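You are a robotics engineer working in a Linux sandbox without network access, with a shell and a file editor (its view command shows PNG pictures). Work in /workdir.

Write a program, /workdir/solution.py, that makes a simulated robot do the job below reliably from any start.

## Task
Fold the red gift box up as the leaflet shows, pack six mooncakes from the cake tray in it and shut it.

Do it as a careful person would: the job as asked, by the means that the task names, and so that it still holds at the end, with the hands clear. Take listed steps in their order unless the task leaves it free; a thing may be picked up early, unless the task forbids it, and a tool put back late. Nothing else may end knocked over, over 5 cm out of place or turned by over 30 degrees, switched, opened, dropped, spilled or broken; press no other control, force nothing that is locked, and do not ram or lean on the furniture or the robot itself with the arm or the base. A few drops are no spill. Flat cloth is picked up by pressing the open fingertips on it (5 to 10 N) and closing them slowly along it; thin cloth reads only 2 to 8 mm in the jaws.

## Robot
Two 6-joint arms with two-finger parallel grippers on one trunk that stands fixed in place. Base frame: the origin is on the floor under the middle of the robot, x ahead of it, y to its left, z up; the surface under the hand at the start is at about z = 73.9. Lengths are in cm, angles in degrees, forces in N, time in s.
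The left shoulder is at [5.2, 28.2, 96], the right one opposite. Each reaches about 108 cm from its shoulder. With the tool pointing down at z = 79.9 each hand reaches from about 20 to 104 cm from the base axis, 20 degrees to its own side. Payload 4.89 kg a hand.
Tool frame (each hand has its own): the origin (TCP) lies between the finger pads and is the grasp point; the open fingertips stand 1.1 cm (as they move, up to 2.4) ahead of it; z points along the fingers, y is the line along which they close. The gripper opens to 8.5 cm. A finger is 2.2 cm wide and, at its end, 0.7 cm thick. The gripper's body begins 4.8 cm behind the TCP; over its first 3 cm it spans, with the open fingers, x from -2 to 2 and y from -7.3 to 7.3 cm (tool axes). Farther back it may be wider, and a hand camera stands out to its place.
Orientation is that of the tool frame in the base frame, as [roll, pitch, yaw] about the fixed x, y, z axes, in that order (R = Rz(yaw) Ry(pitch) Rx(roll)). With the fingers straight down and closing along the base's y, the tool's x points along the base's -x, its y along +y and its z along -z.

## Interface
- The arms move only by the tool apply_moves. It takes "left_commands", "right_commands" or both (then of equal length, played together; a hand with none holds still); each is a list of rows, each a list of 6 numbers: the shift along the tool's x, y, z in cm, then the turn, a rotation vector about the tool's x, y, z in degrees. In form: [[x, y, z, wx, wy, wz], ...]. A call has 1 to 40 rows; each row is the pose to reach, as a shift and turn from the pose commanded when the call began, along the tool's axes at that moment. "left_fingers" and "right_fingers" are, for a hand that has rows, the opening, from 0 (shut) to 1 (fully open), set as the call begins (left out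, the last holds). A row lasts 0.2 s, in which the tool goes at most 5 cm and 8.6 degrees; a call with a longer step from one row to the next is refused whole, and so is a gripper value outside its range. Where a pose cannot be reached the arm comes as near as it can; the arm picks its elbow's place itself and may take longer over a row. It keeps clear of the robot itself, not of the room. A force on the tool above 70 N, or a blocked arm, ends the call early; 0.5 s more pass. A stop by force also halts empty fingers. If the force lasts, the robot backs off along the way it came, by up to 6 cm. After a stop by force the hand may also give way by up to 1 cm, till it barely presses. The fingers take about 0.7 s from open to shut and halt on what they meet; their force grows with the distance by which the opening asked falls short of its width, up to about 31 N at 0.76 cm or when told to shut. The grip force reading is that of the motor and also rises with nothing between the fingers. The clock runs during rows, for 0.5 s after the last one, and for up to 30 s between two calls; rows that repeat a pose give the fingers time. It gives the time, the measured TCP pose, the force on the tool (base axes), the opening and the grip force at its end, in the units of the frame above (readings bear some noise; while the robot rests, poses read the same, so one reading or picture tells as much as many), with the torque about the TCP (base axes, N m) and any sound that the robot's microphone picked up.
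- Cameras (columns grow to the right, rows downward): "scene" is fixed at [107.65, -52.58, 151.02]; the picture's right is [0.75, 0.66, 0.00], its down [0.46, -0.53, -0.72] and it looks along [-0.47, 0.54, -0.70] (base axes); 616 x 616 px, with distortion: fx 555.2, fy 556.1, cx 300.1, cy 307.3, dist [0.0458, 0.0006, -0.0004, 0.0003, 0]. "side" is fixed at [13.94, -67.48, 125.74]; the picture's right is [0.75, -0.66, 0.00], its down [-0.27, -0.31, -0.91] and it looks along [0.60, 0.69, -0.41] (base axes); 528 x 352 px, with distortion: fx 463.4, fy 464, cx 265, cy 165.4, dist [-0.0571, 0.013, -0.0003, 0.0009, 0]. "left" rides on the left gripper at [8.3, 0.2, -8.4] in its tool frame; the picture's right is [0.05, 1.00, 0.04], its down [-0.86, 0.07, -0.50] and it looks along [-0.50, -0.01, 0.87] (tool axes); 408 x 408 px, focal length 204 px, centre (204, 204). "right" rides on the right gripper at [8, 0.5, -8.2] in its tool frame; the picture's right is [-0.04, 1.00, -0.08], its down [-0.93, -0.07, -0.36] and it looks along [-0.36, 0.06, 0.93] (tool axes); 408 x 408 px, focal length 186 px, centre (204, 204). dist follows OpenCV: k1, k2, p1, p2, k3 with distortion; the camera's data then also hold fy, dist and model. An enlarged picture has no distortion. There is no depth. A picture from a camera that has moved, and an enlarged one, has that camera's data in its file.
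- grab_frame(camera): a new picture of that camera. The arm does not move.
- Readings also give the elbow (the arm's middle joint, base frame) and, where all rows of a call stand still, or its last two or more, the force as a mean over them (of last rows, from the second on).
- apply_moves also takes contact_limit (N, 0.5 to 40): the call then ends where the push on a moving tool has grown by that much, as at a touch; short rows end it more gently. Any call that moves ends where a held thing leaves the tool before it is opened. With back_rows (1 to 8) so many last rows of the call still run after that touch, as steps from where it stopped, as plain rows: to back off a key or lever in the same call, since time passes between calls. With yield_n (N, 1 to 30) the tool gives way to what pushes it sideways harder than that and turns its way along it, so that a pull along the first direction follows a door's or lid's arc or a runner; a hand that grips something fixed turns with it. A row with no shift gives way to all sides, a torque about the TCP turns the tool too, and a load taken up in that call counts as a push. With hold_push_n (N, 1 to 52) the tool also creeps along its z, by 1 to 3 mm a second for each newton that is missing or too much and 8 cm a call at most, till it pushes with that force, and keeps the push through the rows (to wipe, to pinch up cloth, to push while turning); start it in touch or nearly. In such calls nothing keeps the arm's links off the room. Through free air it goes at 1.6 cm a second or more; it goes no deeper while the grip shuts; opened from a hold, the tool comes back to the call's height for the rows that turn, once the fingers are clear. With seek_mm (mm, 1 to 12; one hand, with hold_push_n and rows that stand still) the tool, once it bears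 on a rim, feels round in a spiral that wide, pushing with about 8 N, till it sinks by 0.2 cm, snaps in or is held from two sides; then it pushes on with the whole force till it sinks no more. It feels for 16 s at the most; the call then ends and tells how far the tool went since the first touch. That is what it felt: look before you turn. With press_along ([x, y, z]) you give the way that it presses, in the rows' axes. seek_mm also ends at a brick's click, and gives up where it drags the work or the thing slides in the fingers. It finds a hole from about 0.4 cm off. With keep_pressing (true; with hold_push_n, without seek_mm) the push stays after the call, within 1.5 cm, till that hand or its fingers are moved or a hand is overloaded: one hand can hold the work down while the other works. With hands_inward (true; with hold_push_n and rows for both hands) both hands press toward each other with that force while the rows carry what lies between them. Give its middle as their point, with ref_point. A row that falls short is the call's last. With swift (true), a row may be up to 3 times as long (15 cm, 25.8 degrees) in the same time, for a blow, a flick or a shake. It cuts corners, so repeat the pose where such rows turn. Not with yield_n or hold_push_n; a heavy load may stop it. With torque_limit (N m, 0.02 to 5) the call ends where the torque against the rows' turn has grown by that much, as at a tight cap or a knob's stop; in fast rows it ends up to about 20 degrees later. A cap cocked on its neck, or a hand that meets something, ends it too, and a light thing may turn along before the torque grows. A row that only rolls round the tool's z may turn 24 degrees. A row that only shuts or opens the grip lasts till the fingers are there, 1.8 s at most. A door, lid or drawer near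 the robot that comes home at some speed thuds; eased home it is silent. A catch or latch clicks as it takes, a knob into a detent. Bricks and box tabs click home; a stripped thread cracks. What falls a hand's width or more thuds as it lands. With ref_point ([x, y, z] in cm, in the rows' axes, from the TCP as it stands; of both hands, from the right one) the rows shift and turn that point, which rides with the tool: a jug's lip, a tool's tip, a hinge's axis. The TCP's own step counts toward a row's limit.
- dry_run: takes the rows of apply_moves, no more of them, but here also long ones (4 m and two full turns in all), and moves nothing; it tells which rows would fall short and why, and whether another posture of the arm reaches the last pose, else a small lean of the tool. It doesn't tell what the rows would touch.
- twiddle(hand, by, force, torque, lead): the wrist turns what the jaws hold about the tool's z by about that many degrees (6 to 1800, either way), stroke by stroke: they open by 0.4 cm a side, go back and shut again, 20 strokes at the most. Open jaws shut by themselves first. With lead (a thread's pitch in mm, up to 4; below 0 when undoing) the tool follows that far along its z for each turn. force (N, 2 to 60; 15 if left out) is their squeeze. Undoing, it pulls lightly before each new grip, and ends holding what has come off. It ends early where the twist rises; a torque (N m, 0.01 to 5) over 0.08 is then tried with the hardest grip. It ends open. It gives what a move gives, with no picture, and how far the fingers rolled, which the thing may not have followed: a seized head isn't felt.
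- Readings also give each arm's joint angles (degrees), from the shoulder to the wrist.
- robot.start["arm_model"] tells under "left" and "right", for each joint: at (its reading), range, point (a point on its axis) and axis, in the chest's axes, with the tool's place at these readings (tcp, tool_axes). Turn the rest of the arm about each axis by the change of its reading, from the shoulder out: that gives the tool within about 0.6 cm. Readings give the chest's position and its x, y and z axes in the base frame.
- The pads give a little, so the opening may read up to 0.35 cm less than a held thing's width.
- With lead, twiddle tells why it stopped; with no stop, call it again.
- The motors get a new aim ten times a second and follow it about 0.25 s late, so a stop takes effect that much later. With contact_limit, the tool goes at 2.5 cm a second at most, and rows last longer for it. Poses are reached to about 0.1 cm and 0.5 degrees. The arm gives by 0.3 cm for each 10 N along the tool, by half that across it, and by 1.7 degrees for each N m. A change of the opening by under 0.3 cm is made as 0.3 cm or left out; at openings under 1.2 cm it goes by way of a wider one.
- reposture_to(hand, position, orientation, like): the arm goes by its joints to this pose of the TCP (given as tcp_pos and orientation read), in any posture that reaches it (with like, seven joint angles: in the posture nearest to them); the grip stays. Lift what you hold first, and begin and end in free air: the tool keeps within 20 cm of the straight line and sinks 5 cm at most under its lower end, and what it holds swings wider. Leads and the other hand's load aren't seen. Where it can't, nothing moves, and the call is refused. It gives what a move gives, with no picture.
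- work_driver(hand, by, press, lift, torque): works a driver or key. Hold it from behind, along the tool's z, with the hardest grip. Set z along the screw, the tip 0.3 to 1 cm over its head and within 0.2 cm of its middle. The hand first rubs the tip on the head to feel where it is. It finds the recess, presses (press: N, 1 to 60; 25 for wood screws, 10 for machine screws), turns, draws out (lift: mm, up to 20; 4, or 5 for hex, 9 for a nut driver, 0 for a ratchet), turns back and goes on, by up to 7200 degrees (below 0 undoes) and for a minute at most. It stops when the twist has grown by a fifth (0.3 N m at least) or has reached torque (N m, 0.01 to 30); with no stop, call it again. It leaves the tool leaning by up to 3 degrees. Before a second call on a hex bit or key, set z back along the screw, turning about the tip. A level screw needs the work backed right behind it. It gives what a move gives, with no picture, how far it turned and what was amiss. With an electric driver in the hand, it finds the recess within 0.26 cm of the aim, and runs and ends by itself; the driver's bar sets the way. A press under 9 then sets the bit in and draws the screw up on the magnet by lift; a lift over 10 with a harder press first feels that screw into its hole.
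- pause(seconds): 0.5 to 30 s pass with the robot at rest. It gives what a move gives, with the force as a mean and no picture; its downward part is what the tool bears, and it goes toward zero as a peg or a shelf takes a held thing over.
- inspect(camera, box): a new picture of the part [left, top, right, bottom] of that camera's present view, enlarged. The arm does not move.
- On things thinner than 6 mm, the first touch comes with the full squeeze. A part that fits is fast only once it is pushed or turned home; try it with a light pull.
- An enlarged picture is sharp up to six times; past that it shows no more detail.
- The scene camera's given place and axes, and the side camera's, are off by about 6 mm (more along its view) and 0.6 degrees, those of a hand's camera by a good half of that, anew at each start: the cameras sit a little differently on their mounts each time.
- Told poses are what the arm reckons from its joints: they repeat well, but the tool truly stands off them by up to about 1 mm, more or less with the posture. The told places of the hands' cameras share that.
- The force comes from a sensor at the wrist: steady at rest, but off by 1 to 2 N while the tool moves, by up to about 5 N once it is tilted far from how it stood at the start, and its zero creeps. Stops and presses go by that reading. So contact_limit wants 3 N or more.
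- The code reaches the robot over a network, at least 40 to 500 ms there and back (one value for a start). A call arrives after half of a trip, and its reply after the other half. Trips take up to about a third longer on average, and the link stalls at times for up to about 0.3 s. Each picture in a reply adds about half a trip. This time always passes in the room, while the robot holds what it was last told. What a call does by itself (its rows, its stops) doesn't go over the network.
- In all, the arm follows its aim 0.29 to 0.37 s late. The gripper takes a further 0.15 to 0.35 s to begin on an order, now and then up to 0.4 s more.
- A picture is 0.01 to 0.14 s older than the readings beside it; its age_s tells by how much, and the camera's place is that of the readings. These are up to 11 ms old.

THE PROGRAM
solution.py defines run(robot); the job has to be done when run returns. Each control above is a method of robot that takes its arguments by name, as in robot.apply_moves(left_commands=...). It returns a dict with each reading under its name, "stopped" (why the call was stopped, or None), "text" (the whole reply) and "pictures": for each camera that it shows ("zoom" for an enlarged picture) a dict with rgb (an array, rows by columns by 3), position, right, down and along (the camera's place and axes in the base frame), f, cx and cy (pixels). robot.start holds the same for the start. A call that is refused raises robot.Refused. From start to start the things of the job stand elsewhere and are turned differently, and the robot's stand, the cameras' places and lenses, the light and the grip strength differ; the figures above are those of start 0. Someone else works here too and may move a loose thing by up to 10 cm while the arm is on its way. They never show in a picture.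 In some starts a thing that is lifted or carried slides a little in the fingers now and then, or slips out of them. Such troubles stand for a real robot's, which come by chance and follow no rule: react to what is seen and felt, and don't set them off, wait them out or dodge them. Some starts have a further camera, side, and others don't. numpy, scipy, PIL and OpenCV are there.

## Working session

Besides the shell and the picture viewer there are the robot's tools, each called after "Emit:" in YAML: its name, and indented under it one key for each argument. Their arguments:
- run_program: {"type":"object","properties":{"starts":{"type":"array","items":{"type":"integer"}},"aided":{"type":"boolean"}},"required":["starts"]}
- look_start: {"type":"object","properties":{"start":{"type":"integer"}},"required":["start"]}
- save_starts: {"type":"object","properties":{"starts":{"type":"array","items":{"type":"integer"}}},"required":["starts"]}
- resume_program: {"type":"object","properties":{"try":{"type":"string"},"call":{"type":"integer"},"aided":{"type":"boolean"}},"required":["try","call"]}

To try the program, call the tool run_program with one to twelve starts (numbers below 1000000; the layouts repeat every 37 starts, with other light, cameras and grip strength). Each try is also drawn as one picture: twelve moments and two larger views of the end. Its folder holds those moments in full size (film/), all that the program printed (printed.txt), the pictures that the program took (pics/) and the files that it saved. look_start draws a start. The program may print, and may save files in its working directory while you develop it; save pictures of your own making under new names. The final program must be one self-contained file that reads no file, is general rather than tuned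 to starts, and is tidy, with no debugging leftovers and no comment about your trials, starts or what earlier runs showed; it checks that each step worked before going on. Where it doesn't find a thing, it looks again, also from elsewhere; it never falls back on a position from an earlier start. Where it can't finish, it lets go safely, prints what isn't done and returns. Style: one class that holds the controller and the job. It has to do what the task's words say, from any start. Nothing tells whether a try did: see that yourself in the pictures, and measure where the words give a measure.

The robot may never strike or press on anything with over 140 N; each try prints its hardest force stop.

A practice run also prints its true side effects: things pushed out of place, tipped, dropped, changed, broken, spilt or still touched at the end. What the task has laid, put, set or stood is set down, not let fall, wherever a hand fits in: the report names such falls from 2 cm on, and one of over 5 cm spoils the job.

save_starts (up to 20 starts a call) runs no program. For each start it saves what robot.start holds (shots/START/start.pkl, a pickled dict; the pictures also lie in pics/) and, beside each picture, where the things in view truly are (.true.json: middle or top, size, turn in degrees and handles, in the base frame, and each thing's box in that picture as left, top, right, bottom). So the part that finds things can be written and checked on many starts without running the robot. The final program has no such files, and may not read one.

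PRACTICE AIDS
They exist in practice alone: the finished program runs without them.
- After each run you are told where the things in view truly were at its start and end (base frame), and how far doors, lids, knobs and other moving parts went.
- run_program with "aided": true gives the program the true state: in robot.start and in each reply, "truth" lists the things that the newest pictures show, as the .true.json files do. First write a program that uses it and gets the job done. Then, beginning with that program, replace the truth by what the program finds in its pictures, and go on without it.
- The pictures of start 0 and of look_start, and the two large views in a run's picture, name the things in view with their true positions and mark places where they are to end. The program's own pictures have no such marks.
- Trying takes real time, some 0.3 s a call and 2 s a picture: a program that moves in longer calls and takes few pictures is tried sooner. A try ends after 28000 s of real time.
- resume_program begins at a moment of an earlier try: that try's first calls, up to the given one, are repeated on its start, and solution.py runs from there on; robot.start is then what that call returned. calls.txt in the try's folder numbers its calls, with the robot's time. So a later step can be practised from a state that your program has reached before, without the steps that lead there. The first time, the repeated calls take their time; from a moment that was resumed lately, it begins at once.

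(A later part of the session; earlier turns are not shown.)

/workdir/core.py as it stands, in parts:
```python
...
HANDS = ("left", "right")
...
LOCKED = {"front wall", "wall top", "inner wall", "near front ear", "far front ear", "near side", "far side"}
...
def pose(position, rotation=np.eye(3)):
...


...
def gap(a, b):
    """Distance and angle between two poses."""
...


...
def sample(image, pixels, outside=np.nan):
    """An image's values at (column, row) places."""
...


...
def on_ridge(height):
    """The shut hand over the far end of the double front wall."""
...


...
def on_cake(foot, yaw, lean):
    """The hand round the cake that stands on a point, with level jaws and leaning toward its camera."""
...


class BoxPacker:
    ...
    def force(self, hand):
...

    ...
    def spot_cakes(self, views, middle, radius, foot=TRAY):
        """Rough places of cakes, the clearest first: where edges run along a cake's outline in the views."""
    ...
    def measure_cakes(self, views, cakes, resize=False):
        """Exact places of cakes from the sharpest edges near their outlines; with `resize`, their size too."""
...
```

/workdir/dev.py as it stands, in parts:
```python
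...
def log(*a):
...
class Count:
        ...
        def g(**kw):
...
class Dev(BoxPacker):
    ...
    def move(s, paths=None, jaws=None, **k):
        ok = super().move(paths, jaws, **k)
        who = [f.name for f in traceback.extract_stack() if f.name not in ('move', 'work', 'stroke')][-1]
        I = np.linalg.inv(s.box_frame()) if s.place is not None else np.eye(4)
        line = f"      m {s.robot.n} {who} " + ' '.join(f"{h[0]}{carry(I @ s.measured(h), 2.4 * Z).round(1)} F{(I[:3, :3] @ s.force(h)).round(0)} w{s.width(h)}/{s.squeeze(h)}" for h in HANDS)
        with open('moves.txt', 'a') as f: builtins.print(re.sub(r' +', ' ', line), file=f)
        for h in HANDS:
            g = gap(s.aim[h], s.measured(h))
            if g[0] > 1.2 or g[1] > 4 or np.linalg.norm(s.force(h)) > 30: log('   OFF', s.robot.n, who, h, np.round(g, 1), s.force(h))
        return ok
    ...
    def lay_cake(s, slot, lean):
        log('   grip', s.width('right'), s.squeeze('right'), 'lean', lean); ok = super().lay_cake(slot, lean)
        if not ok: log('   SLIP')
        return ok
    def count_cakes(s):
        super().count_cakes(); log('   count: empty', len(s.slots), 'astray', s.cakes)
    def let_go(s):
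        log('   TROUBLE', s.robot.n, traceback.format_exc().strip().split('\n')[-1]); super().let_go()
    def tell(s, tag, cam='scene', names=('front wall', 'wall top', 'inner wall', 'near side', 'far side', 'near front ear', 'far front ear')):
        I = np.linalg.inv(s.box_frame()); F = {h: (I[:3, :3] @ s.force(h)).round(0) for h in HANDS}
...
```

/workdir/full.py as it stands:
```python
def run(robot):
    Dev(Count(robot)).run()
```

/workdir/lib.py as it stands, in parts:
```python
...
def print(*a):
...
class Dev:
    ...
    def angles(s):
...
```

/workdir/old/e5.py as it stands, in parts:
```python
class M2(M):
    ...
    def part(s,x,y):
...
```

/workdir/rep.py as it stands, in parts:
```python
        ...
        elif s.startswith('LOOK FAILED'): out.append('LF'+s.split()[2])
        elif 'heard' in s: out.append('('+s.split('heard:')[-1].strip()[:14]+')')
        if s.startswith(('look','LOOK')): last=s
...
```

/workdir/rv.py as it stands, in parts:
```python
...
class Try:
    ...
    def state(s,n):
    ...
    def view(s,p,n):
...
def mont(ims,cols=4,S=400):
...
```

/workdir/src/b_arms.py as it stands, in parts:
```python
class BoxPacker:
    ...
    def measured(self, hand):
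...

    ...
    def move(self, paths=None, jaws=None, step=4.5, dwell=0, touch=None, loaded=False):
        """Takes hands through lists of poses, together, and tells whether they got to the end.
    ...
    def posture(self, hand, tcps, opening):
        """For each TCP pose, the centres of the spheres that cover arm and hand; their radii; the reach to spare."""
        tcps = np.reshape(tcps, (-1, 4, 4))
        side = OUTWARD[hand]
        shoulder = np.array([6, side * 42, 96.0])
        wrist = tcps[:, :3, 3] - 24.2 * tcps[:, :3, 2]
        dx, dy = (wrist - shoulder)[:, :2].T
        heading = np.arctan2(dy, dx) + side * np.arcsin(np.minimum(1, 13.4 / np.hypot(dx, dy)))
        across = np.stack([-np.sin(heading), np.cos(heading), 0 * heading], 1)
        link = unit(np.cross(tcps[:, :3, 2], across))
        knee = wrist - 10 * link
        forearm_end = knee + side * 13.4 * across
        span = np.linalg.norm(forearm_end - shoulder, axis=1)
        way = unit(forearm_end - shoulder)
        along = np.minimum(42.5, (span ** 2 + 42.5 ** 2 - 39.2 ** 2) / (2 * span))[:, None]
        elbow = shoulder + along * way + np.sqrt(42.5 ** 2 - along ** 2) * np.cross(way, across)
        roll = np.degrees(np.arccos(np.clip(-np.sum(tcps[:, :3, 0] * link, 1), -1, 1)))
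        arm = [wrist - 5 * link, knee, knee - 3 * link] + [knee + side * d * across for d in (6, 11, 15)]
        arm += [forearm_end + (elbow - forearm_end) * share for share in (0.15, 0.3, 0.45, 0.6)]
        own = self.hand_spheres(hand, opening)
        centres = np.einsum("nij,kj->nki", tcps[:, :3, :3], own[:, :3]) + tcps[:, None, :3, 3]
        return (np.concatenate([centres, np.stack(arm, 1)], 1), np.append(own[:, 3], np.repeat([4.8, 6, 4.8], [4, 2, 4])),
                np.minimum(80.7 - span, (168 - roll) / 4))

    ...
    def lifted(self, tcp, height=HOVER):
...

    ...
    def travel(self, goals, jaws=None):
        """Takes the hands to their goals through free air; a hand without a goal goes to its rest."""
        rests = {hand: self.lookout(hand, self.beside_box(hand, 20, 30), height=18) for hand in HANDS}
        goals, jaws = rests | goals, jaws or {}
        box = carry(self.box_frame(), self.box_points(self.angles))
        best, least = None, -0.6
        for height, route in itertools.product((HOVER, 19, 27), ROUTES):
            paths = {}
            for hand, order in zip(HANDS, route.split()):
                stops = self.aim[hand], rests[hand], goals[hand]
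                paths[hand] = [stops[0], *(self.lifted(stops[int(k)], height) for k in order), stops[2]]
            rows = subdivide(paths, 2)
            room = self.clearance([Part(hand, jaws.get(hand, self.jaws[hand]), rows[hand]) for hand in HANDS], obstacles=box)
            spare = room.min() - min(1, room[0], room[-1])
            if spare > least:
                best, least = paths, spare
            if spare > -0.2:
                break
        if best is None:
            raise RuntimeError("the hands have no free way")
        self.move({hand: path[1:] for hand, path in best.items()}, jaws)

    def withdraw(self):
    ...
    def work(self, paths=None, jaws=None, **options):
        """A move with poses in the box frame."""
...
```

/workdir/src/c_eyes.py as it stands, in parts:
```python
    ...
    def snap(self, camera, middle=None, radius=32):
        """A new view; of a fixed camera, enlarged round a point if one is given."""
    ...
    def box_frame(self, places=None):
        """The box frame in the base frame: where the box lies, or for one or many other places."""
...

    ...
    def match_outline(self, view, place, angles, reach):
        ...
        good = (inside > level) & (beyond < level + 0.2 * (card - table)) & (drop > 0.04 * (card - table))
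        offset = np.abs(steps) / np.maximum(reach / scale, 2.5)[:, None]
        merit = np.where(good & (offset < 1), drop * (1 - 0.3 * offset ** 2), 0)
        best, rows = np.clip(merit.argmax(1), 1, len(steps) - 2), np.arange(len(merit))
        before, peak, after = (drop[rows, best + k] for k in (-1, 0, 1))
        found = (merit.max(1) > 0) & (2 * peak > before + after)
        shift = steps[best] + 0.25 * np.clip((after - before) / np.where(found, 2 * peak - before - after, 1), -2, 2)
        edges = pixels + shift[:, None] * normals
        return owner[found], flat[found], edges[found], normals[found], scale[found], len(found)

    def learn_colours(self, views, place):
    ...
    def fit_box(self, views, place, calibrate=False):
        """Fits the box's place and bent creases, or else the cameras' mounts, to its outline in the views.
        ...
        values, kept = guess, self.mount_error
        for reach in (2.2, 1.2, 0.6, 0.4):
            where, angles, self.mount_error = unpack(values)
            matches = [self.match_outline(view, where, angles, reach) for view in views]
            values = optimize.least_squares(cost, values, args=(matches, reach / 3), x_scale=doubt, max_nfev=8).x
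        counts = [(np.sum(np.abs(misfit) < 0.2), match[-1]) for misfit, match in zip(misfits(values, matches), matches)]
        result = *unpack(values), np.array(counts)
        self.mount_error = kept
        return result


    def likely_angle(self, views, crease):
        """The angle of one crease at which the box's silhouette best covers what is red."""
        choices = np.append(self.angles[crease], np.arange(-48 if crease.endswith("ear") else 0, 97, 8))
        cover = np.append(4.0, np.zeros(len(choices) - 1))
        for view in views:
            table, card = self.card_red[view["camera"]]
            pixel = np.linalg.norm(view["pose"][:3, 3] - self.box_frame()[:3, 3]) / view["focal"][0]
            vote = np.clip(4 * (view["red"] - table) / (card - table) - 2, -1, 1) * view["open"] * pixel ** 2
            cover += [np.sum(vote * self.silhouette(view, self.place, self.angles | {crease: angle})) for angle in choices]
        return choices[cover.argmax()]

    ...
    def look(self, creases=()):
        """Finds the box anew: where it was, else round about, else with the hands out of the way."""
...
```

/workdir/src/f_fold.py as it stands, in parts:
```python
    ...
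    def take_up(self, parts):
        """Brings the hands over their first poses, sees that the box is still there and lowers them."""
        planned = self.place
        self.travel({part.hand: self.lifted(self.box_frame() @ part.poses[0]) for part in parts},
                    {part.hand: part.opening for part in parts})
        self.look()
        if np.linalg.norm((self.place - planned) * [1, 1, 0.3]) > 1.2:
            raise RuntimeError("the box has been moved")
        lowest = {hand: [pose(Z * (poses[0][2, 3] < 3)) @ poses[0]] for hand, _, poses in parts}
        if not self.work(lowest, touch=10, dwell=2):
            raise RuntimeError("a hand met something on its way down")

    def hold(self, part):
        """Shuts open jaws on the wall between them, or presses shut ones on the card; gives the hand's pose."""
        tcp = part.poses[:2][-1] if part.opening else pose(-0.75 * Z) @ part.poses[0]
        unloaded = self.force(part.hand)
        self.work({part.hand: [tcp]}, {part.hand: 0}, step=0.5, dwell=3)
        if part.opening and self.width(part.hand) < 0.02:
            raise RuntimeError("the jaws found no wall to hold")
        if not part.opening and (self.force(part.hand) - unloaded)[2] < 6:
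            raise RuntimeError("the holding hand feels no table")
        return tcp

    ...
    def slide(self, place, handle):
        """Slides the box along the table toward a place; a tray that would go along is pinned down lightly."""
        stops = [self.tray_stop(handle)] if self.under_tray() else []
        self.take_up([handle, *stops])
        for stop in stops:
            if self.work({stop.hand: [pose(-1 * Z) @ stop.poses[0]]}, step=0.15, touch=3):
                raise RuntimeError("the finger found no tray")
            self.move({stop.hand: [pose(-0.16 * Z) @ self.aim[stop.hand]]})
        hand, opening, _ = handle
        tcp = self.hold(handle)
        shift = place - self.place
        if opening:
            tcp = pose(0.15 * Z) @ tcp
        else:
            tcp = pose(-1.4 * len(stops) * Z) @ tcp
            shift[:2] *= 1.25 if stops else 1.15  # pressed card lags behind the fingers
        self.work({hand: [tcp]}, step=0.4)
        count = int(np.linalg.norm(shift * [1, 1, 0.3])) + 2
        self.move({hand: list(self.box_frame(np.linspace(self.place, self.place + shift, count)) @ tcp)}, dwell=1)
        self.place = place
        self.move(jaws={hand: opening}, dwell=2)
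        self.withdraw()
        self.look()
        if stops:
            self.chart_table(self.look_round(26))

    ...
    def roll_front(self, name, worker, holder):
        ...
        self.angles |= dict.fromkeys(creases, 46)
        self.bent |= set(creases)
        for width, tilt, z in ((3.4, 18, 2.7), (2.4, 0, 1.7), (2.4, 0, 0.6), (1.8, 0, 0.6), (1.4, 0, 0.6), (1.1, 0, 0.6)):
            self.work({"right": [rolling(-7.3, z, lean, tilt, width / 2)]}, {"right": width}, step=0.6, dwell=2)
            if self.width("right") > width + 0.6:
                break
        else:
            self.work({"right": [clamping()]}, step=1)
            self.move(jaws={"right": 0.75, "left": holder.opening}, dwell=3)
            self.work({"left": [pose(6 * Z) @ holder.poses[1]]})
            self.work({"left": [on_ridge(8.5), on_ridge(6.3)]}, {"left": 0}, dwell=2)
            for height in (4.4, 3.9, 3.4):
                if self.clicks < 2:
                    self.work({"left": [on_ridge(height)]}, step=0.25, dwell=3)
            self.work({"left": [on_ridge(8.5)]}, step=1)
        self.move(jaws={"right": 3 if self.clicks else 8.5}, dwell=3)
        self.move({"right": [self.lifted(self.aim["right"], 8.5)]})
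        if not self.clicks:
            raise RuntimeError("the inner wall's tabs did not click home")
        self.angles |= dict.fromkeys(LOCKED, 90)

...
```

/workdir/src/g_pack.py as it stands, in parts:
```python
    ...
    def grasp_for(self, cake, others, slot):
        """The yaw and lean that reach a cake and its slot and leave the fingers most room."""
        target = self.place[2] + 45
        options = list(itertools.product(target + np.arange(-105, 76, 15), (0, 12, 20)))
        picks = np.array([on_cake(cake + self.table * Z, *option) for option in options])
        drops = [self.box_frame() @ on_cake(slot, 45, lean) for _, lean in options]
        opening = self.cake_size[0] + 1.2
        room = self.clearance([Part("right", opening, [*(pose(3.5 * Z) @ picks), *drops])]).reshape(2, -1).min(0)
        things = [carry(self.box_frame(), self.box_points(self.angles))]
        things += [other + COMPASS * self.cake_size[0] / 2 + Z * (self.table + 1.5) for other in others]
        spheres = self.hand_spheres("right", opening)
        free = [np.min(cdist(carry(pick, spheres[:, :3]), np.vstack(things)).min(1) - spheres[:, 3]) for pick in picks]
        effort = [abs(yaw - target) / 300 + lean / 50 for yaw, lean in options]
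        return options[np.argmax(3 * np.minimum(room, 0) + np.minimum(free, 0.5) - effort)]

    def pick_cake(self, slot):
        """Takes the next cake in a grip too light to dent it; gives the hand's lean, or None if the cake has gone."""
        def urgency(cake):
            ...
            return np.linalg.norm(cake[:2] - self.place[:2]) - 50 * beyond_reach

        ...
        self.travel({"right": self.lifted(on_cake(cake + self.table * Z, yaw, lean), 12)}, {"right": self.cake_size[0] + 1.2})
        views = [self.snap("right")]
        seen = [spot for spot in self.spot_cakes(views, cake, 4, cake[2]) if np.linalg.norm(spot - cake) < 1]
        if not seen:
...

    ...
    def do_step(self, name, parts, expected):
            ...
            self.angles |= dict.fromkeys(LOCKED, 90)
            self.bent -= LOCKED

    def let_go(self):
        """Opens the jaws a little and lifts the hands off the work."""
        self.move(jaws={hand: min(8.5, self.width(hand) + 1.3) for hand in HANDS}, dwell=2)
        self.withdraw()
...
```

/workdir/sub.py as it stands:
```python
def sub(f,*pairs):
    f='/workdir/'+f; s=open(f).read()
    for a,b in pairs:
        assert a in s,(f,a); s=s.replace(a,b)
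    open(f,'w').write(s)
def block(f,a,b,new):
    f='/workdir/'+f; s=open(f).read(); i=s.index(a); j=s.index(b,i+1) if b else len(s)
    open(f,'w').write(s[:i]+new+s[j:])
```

View /workdir/v/m.png

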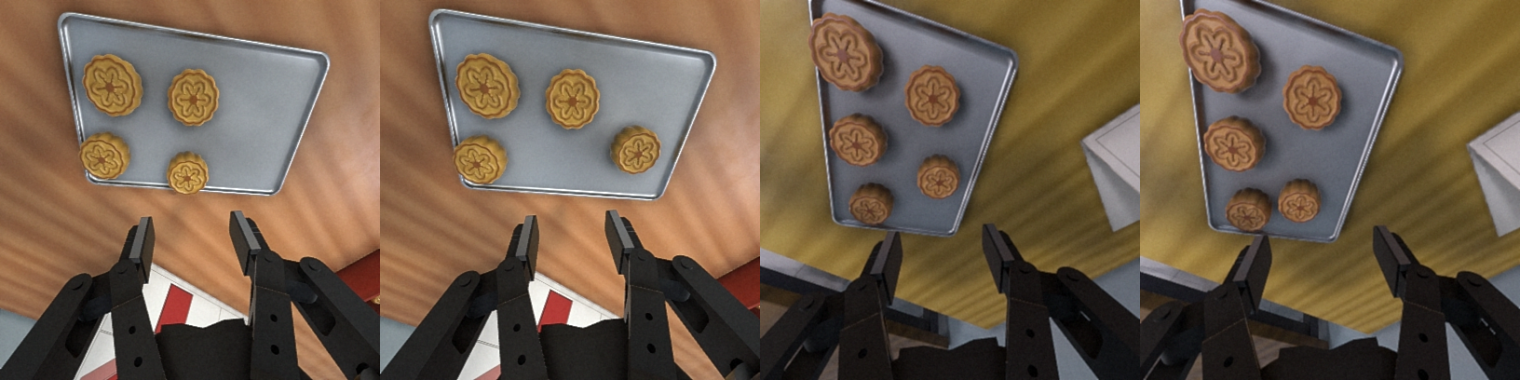

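```bash
cd /workdir && cat > /tmp/e.py <<'EOF'
import sys; sys.path.insert(0,'/workdir')
from sub import *
sub('src/b_arms.py',('''        arm += [forearm_end + (elbow - forearm_end) * share for share in (0.15, 0.3, 0.45, 0.6)]
''','''        arm += [*np.linspace(forearm_end, elbow, 7)[1:], *np.linspace(elbow, shoulder, 7)[:5] - side * 12 * across]
'''),('np.repeat([4.8, 6, 4.8], [4, 2, 4])','np.repeat([4.8, 6, 4.8, 7], [4, 2, 5, 6])'),
('''        self.move({hand: path[1:] for hand, path in best.items()}, jaws)
''','''        self.move({hand: path[1:] for hand, path in best.items()}, jaws, dwell=1)
        self.aim = {hand: self.measured(hand) for hand in HANDS}  # a stop under load leaves the aim uncertain
'''))
sub('src/c_eyes.py',('''        return owner[found], flat[found], edges[found], normals[found], scale[found], len(found)
''','''        in_sight = found | (sample(view["tones"][0], pixels - 2 * normals) > self.warm_level[view["camera"]])
        return owner[found], flat[found], edges[found], normals[found], scale[found], in_sight.sum()
'''),('''* view["open"] * pixel ** 2
''','''* view["open"] * pixel ** 2
            vote *= view["tones"][0] > self.warm_level[view["camera"]]
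'''),('''        return result


''','''        return result

'''))
block('src/f_fold.py','        planned = self.place','        lowest = {','''        planned = self.place
        above = {part.hand: self.lifted(self.box_frame() @ part.poses[0]) for part in parts}
        self.travel(above, {part.hand: part.opening for part in parts})
        self.look()
        if np.linalg.norm((self.place - planned) * [1, 1, 0.3]) > 1.2:
            raise RuntimeError("the box has been moved")
        if any(gap(self.aim[hand], above[hand])[0] > 1 for hand in above):
            self.travel(above)
''')
sub('src/f_fold.py',('pose(-0.75 * Z) @ part.poses[0]','pose(-1.1 * Z) @ part.poses[0]'),('pose(-1.4 * len(stops) * Z)','pose(-1.1 * len(stops) * Z)'),
('''            self.move(jaws={"right": 0.75, "left": holder.opening}, dwell=3)
            self.work({"left": [pose(6 * Z) @ holder.poses[1]]})
            self.work({"left": [on_ridge(8.5), on_ridge(6.3)]}, {"left": 0}, dwell=2)
            for height in (4.4, 3.9, 3.4):
                if self.clicks < 2:
                    self.work({"left": [on_ridge(height)]}, step=0.25, dwell=3)
            self.work({"left": [on_ridge(8.5)]}, step=1)
''','''            self.move(jaws={"right": 0, "left": holder.opening}, dwell=3)
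            self.work({"left": [pose(6 * Z) @ holder.poses[1]]})
            self.work({"left": [on_ridge(8.5), on_ridge(6.3)]}, {"left": 0}, dwell=2)
            for height, width in ((4.5, 0), (4.5, 0.7), (4.5, 0), (5.2, 0), (3.7, 0), (3.7, 0.7), (3.7, 0)):
                self.work({"left": [on_ridge(height)]}, {"right": width}, step=0.25, dwell=3)
                if self.clicks > 1:
                    break
            self.work({"left": [on_ridge(8.5)]}, step=1)
'''))
block('src/g_pack.py','''        views = [self.snap("right")]
        seen =''','        opening = self.cake_size[0]\n','''        for height in (3, 0):
            views = [self.snap("right")]
            seen = [spot for spot in self.spot_cakes(views, cake, 4, cake[2]) if np.linalg.norm(spot - cake) < 1]
            if not seen:
                self.cakes = []
                return None
            cake = self.measure_cakes(views, seen[:1])[0]
            if not self.move({"right": [on_cake(cake + (self.table + up) * Z, yaw, lean) for up in (3, height)]}, touch=4):
                raise RuntimeError("the fingers met something beside a cake")
''')
EOF
python /tmp/e.py && ./build.sh full.py && python mock.py 0 1 2 3 4 5 6 7 8 11 13 14 16 17 18 19 2>&1 | tail -20
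python - <<'EOF'
from rv import *
t=Try('037_start11'); p=t.state(316); ims=[]
for n in (267,320,324,330):
    v=t.view(p,n); ims.append((v['rgb']*(0.45+0.55*v['open'][...,None])).astype(np.uint8))
mont(ims,4,380)
for ns in ((318,319,320),(322,323,324)):
    p=t.state(316); V=[t.view(p,n) for n in ns]; r=p.fit_box(V,p.place); print(r[0],r[3].tolist(),{k:round(r[1][k]) for k in p.bent})
EOF
```

```text
0 203 444 2 | 1 203 451 2 | 2 217 463 2 | 3 210 461 2 | 4 224 478 2 | 5 217 467 3 | 6 203 443 2 | 7 203 440 2 | 8 210 448 3 | 11 203 444 2 | 13 204 459 2 | 14 203 449 2 | 16 203 450 3 | 17 203 445 2 | 18 196 432 1 | 19 210 448 3 | [71.38 13.15 -9.9 ] [[124, 148], [94, 137], [0, 0]] {'far wing': 90, 'near back ear': 89, 'far back ear': 86, 'flap': 83, 'near wing': 91}
[ 71.29  13.22 -10.2 ] [[148, 199], [164, 181], [197, 211]] {'far wing': 92, 'near back ear': 91, 'far back ear': 87, 'flap': 83, 'near wing': 97}
```

View /workdir/v/m.png

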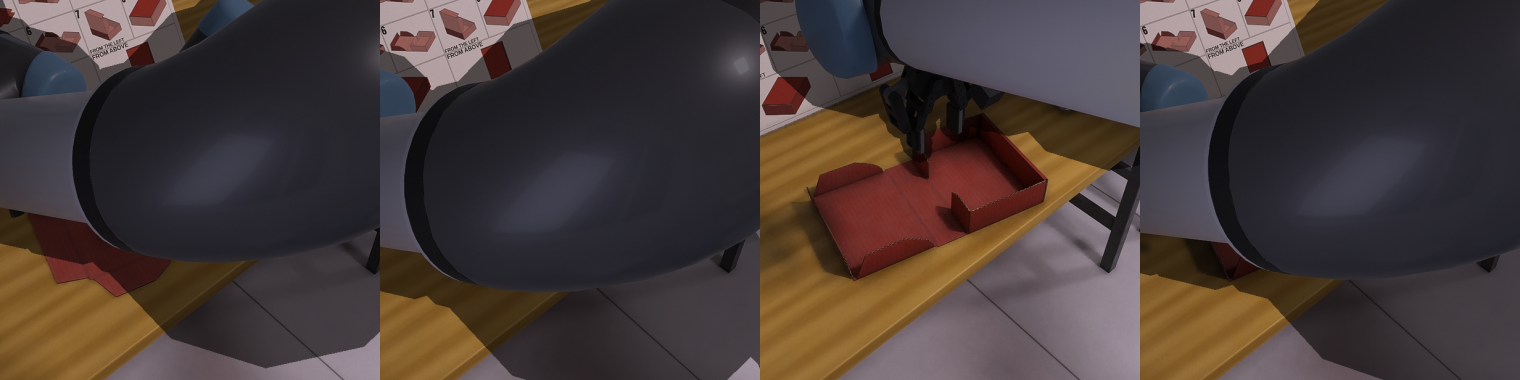

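```bash
cd /workdir && cat > /tmp/e.py <<'EOF'
import sys; sys.path.insert(0,'/workdir')
from sub import *
sub('src/g_pack.py',('''            self.bent -= LOCKED
''','''            self.bent -= LOCKED
        elif name.endswith(("ear", "wing")):
            self.angles[name] = expected
            self.bent.remove(name)
'''))
sub('dev.py',("if g[0] > 1.2 or g[1] > 4 or np.linalg.norm(s.force(h)) > 30:","if g[0] > 1.5 + (who in ('slide', 'roll_front')) or g[1] > 4 or np.linalg.norm(s.force(h)) > 35 + 15 * (who in ('slide', 'roll_front')):"),
("        if not ok: log('   SLIP')\n        return ok\n","        if not ok: log('   SLIP')\n        return ok\n    def pick_cake(s, slot):\n        r = super().pick_cake(slot)\n        if r is None: log('   SLIP? cake gone', s.robot.n)\n        return r\n"))
sub('rep.py',("out.append('('+s.split('heard:')[-1].strip()[:14]+')')","out.append('('+s.split()[0]+s.split('heard:')[-1].strip()[:14]+')')"))
EOF
python /tmp/e.py && ./build.sh full.py && python mock.py 0
```

```text
0 203 444 2 | 
```

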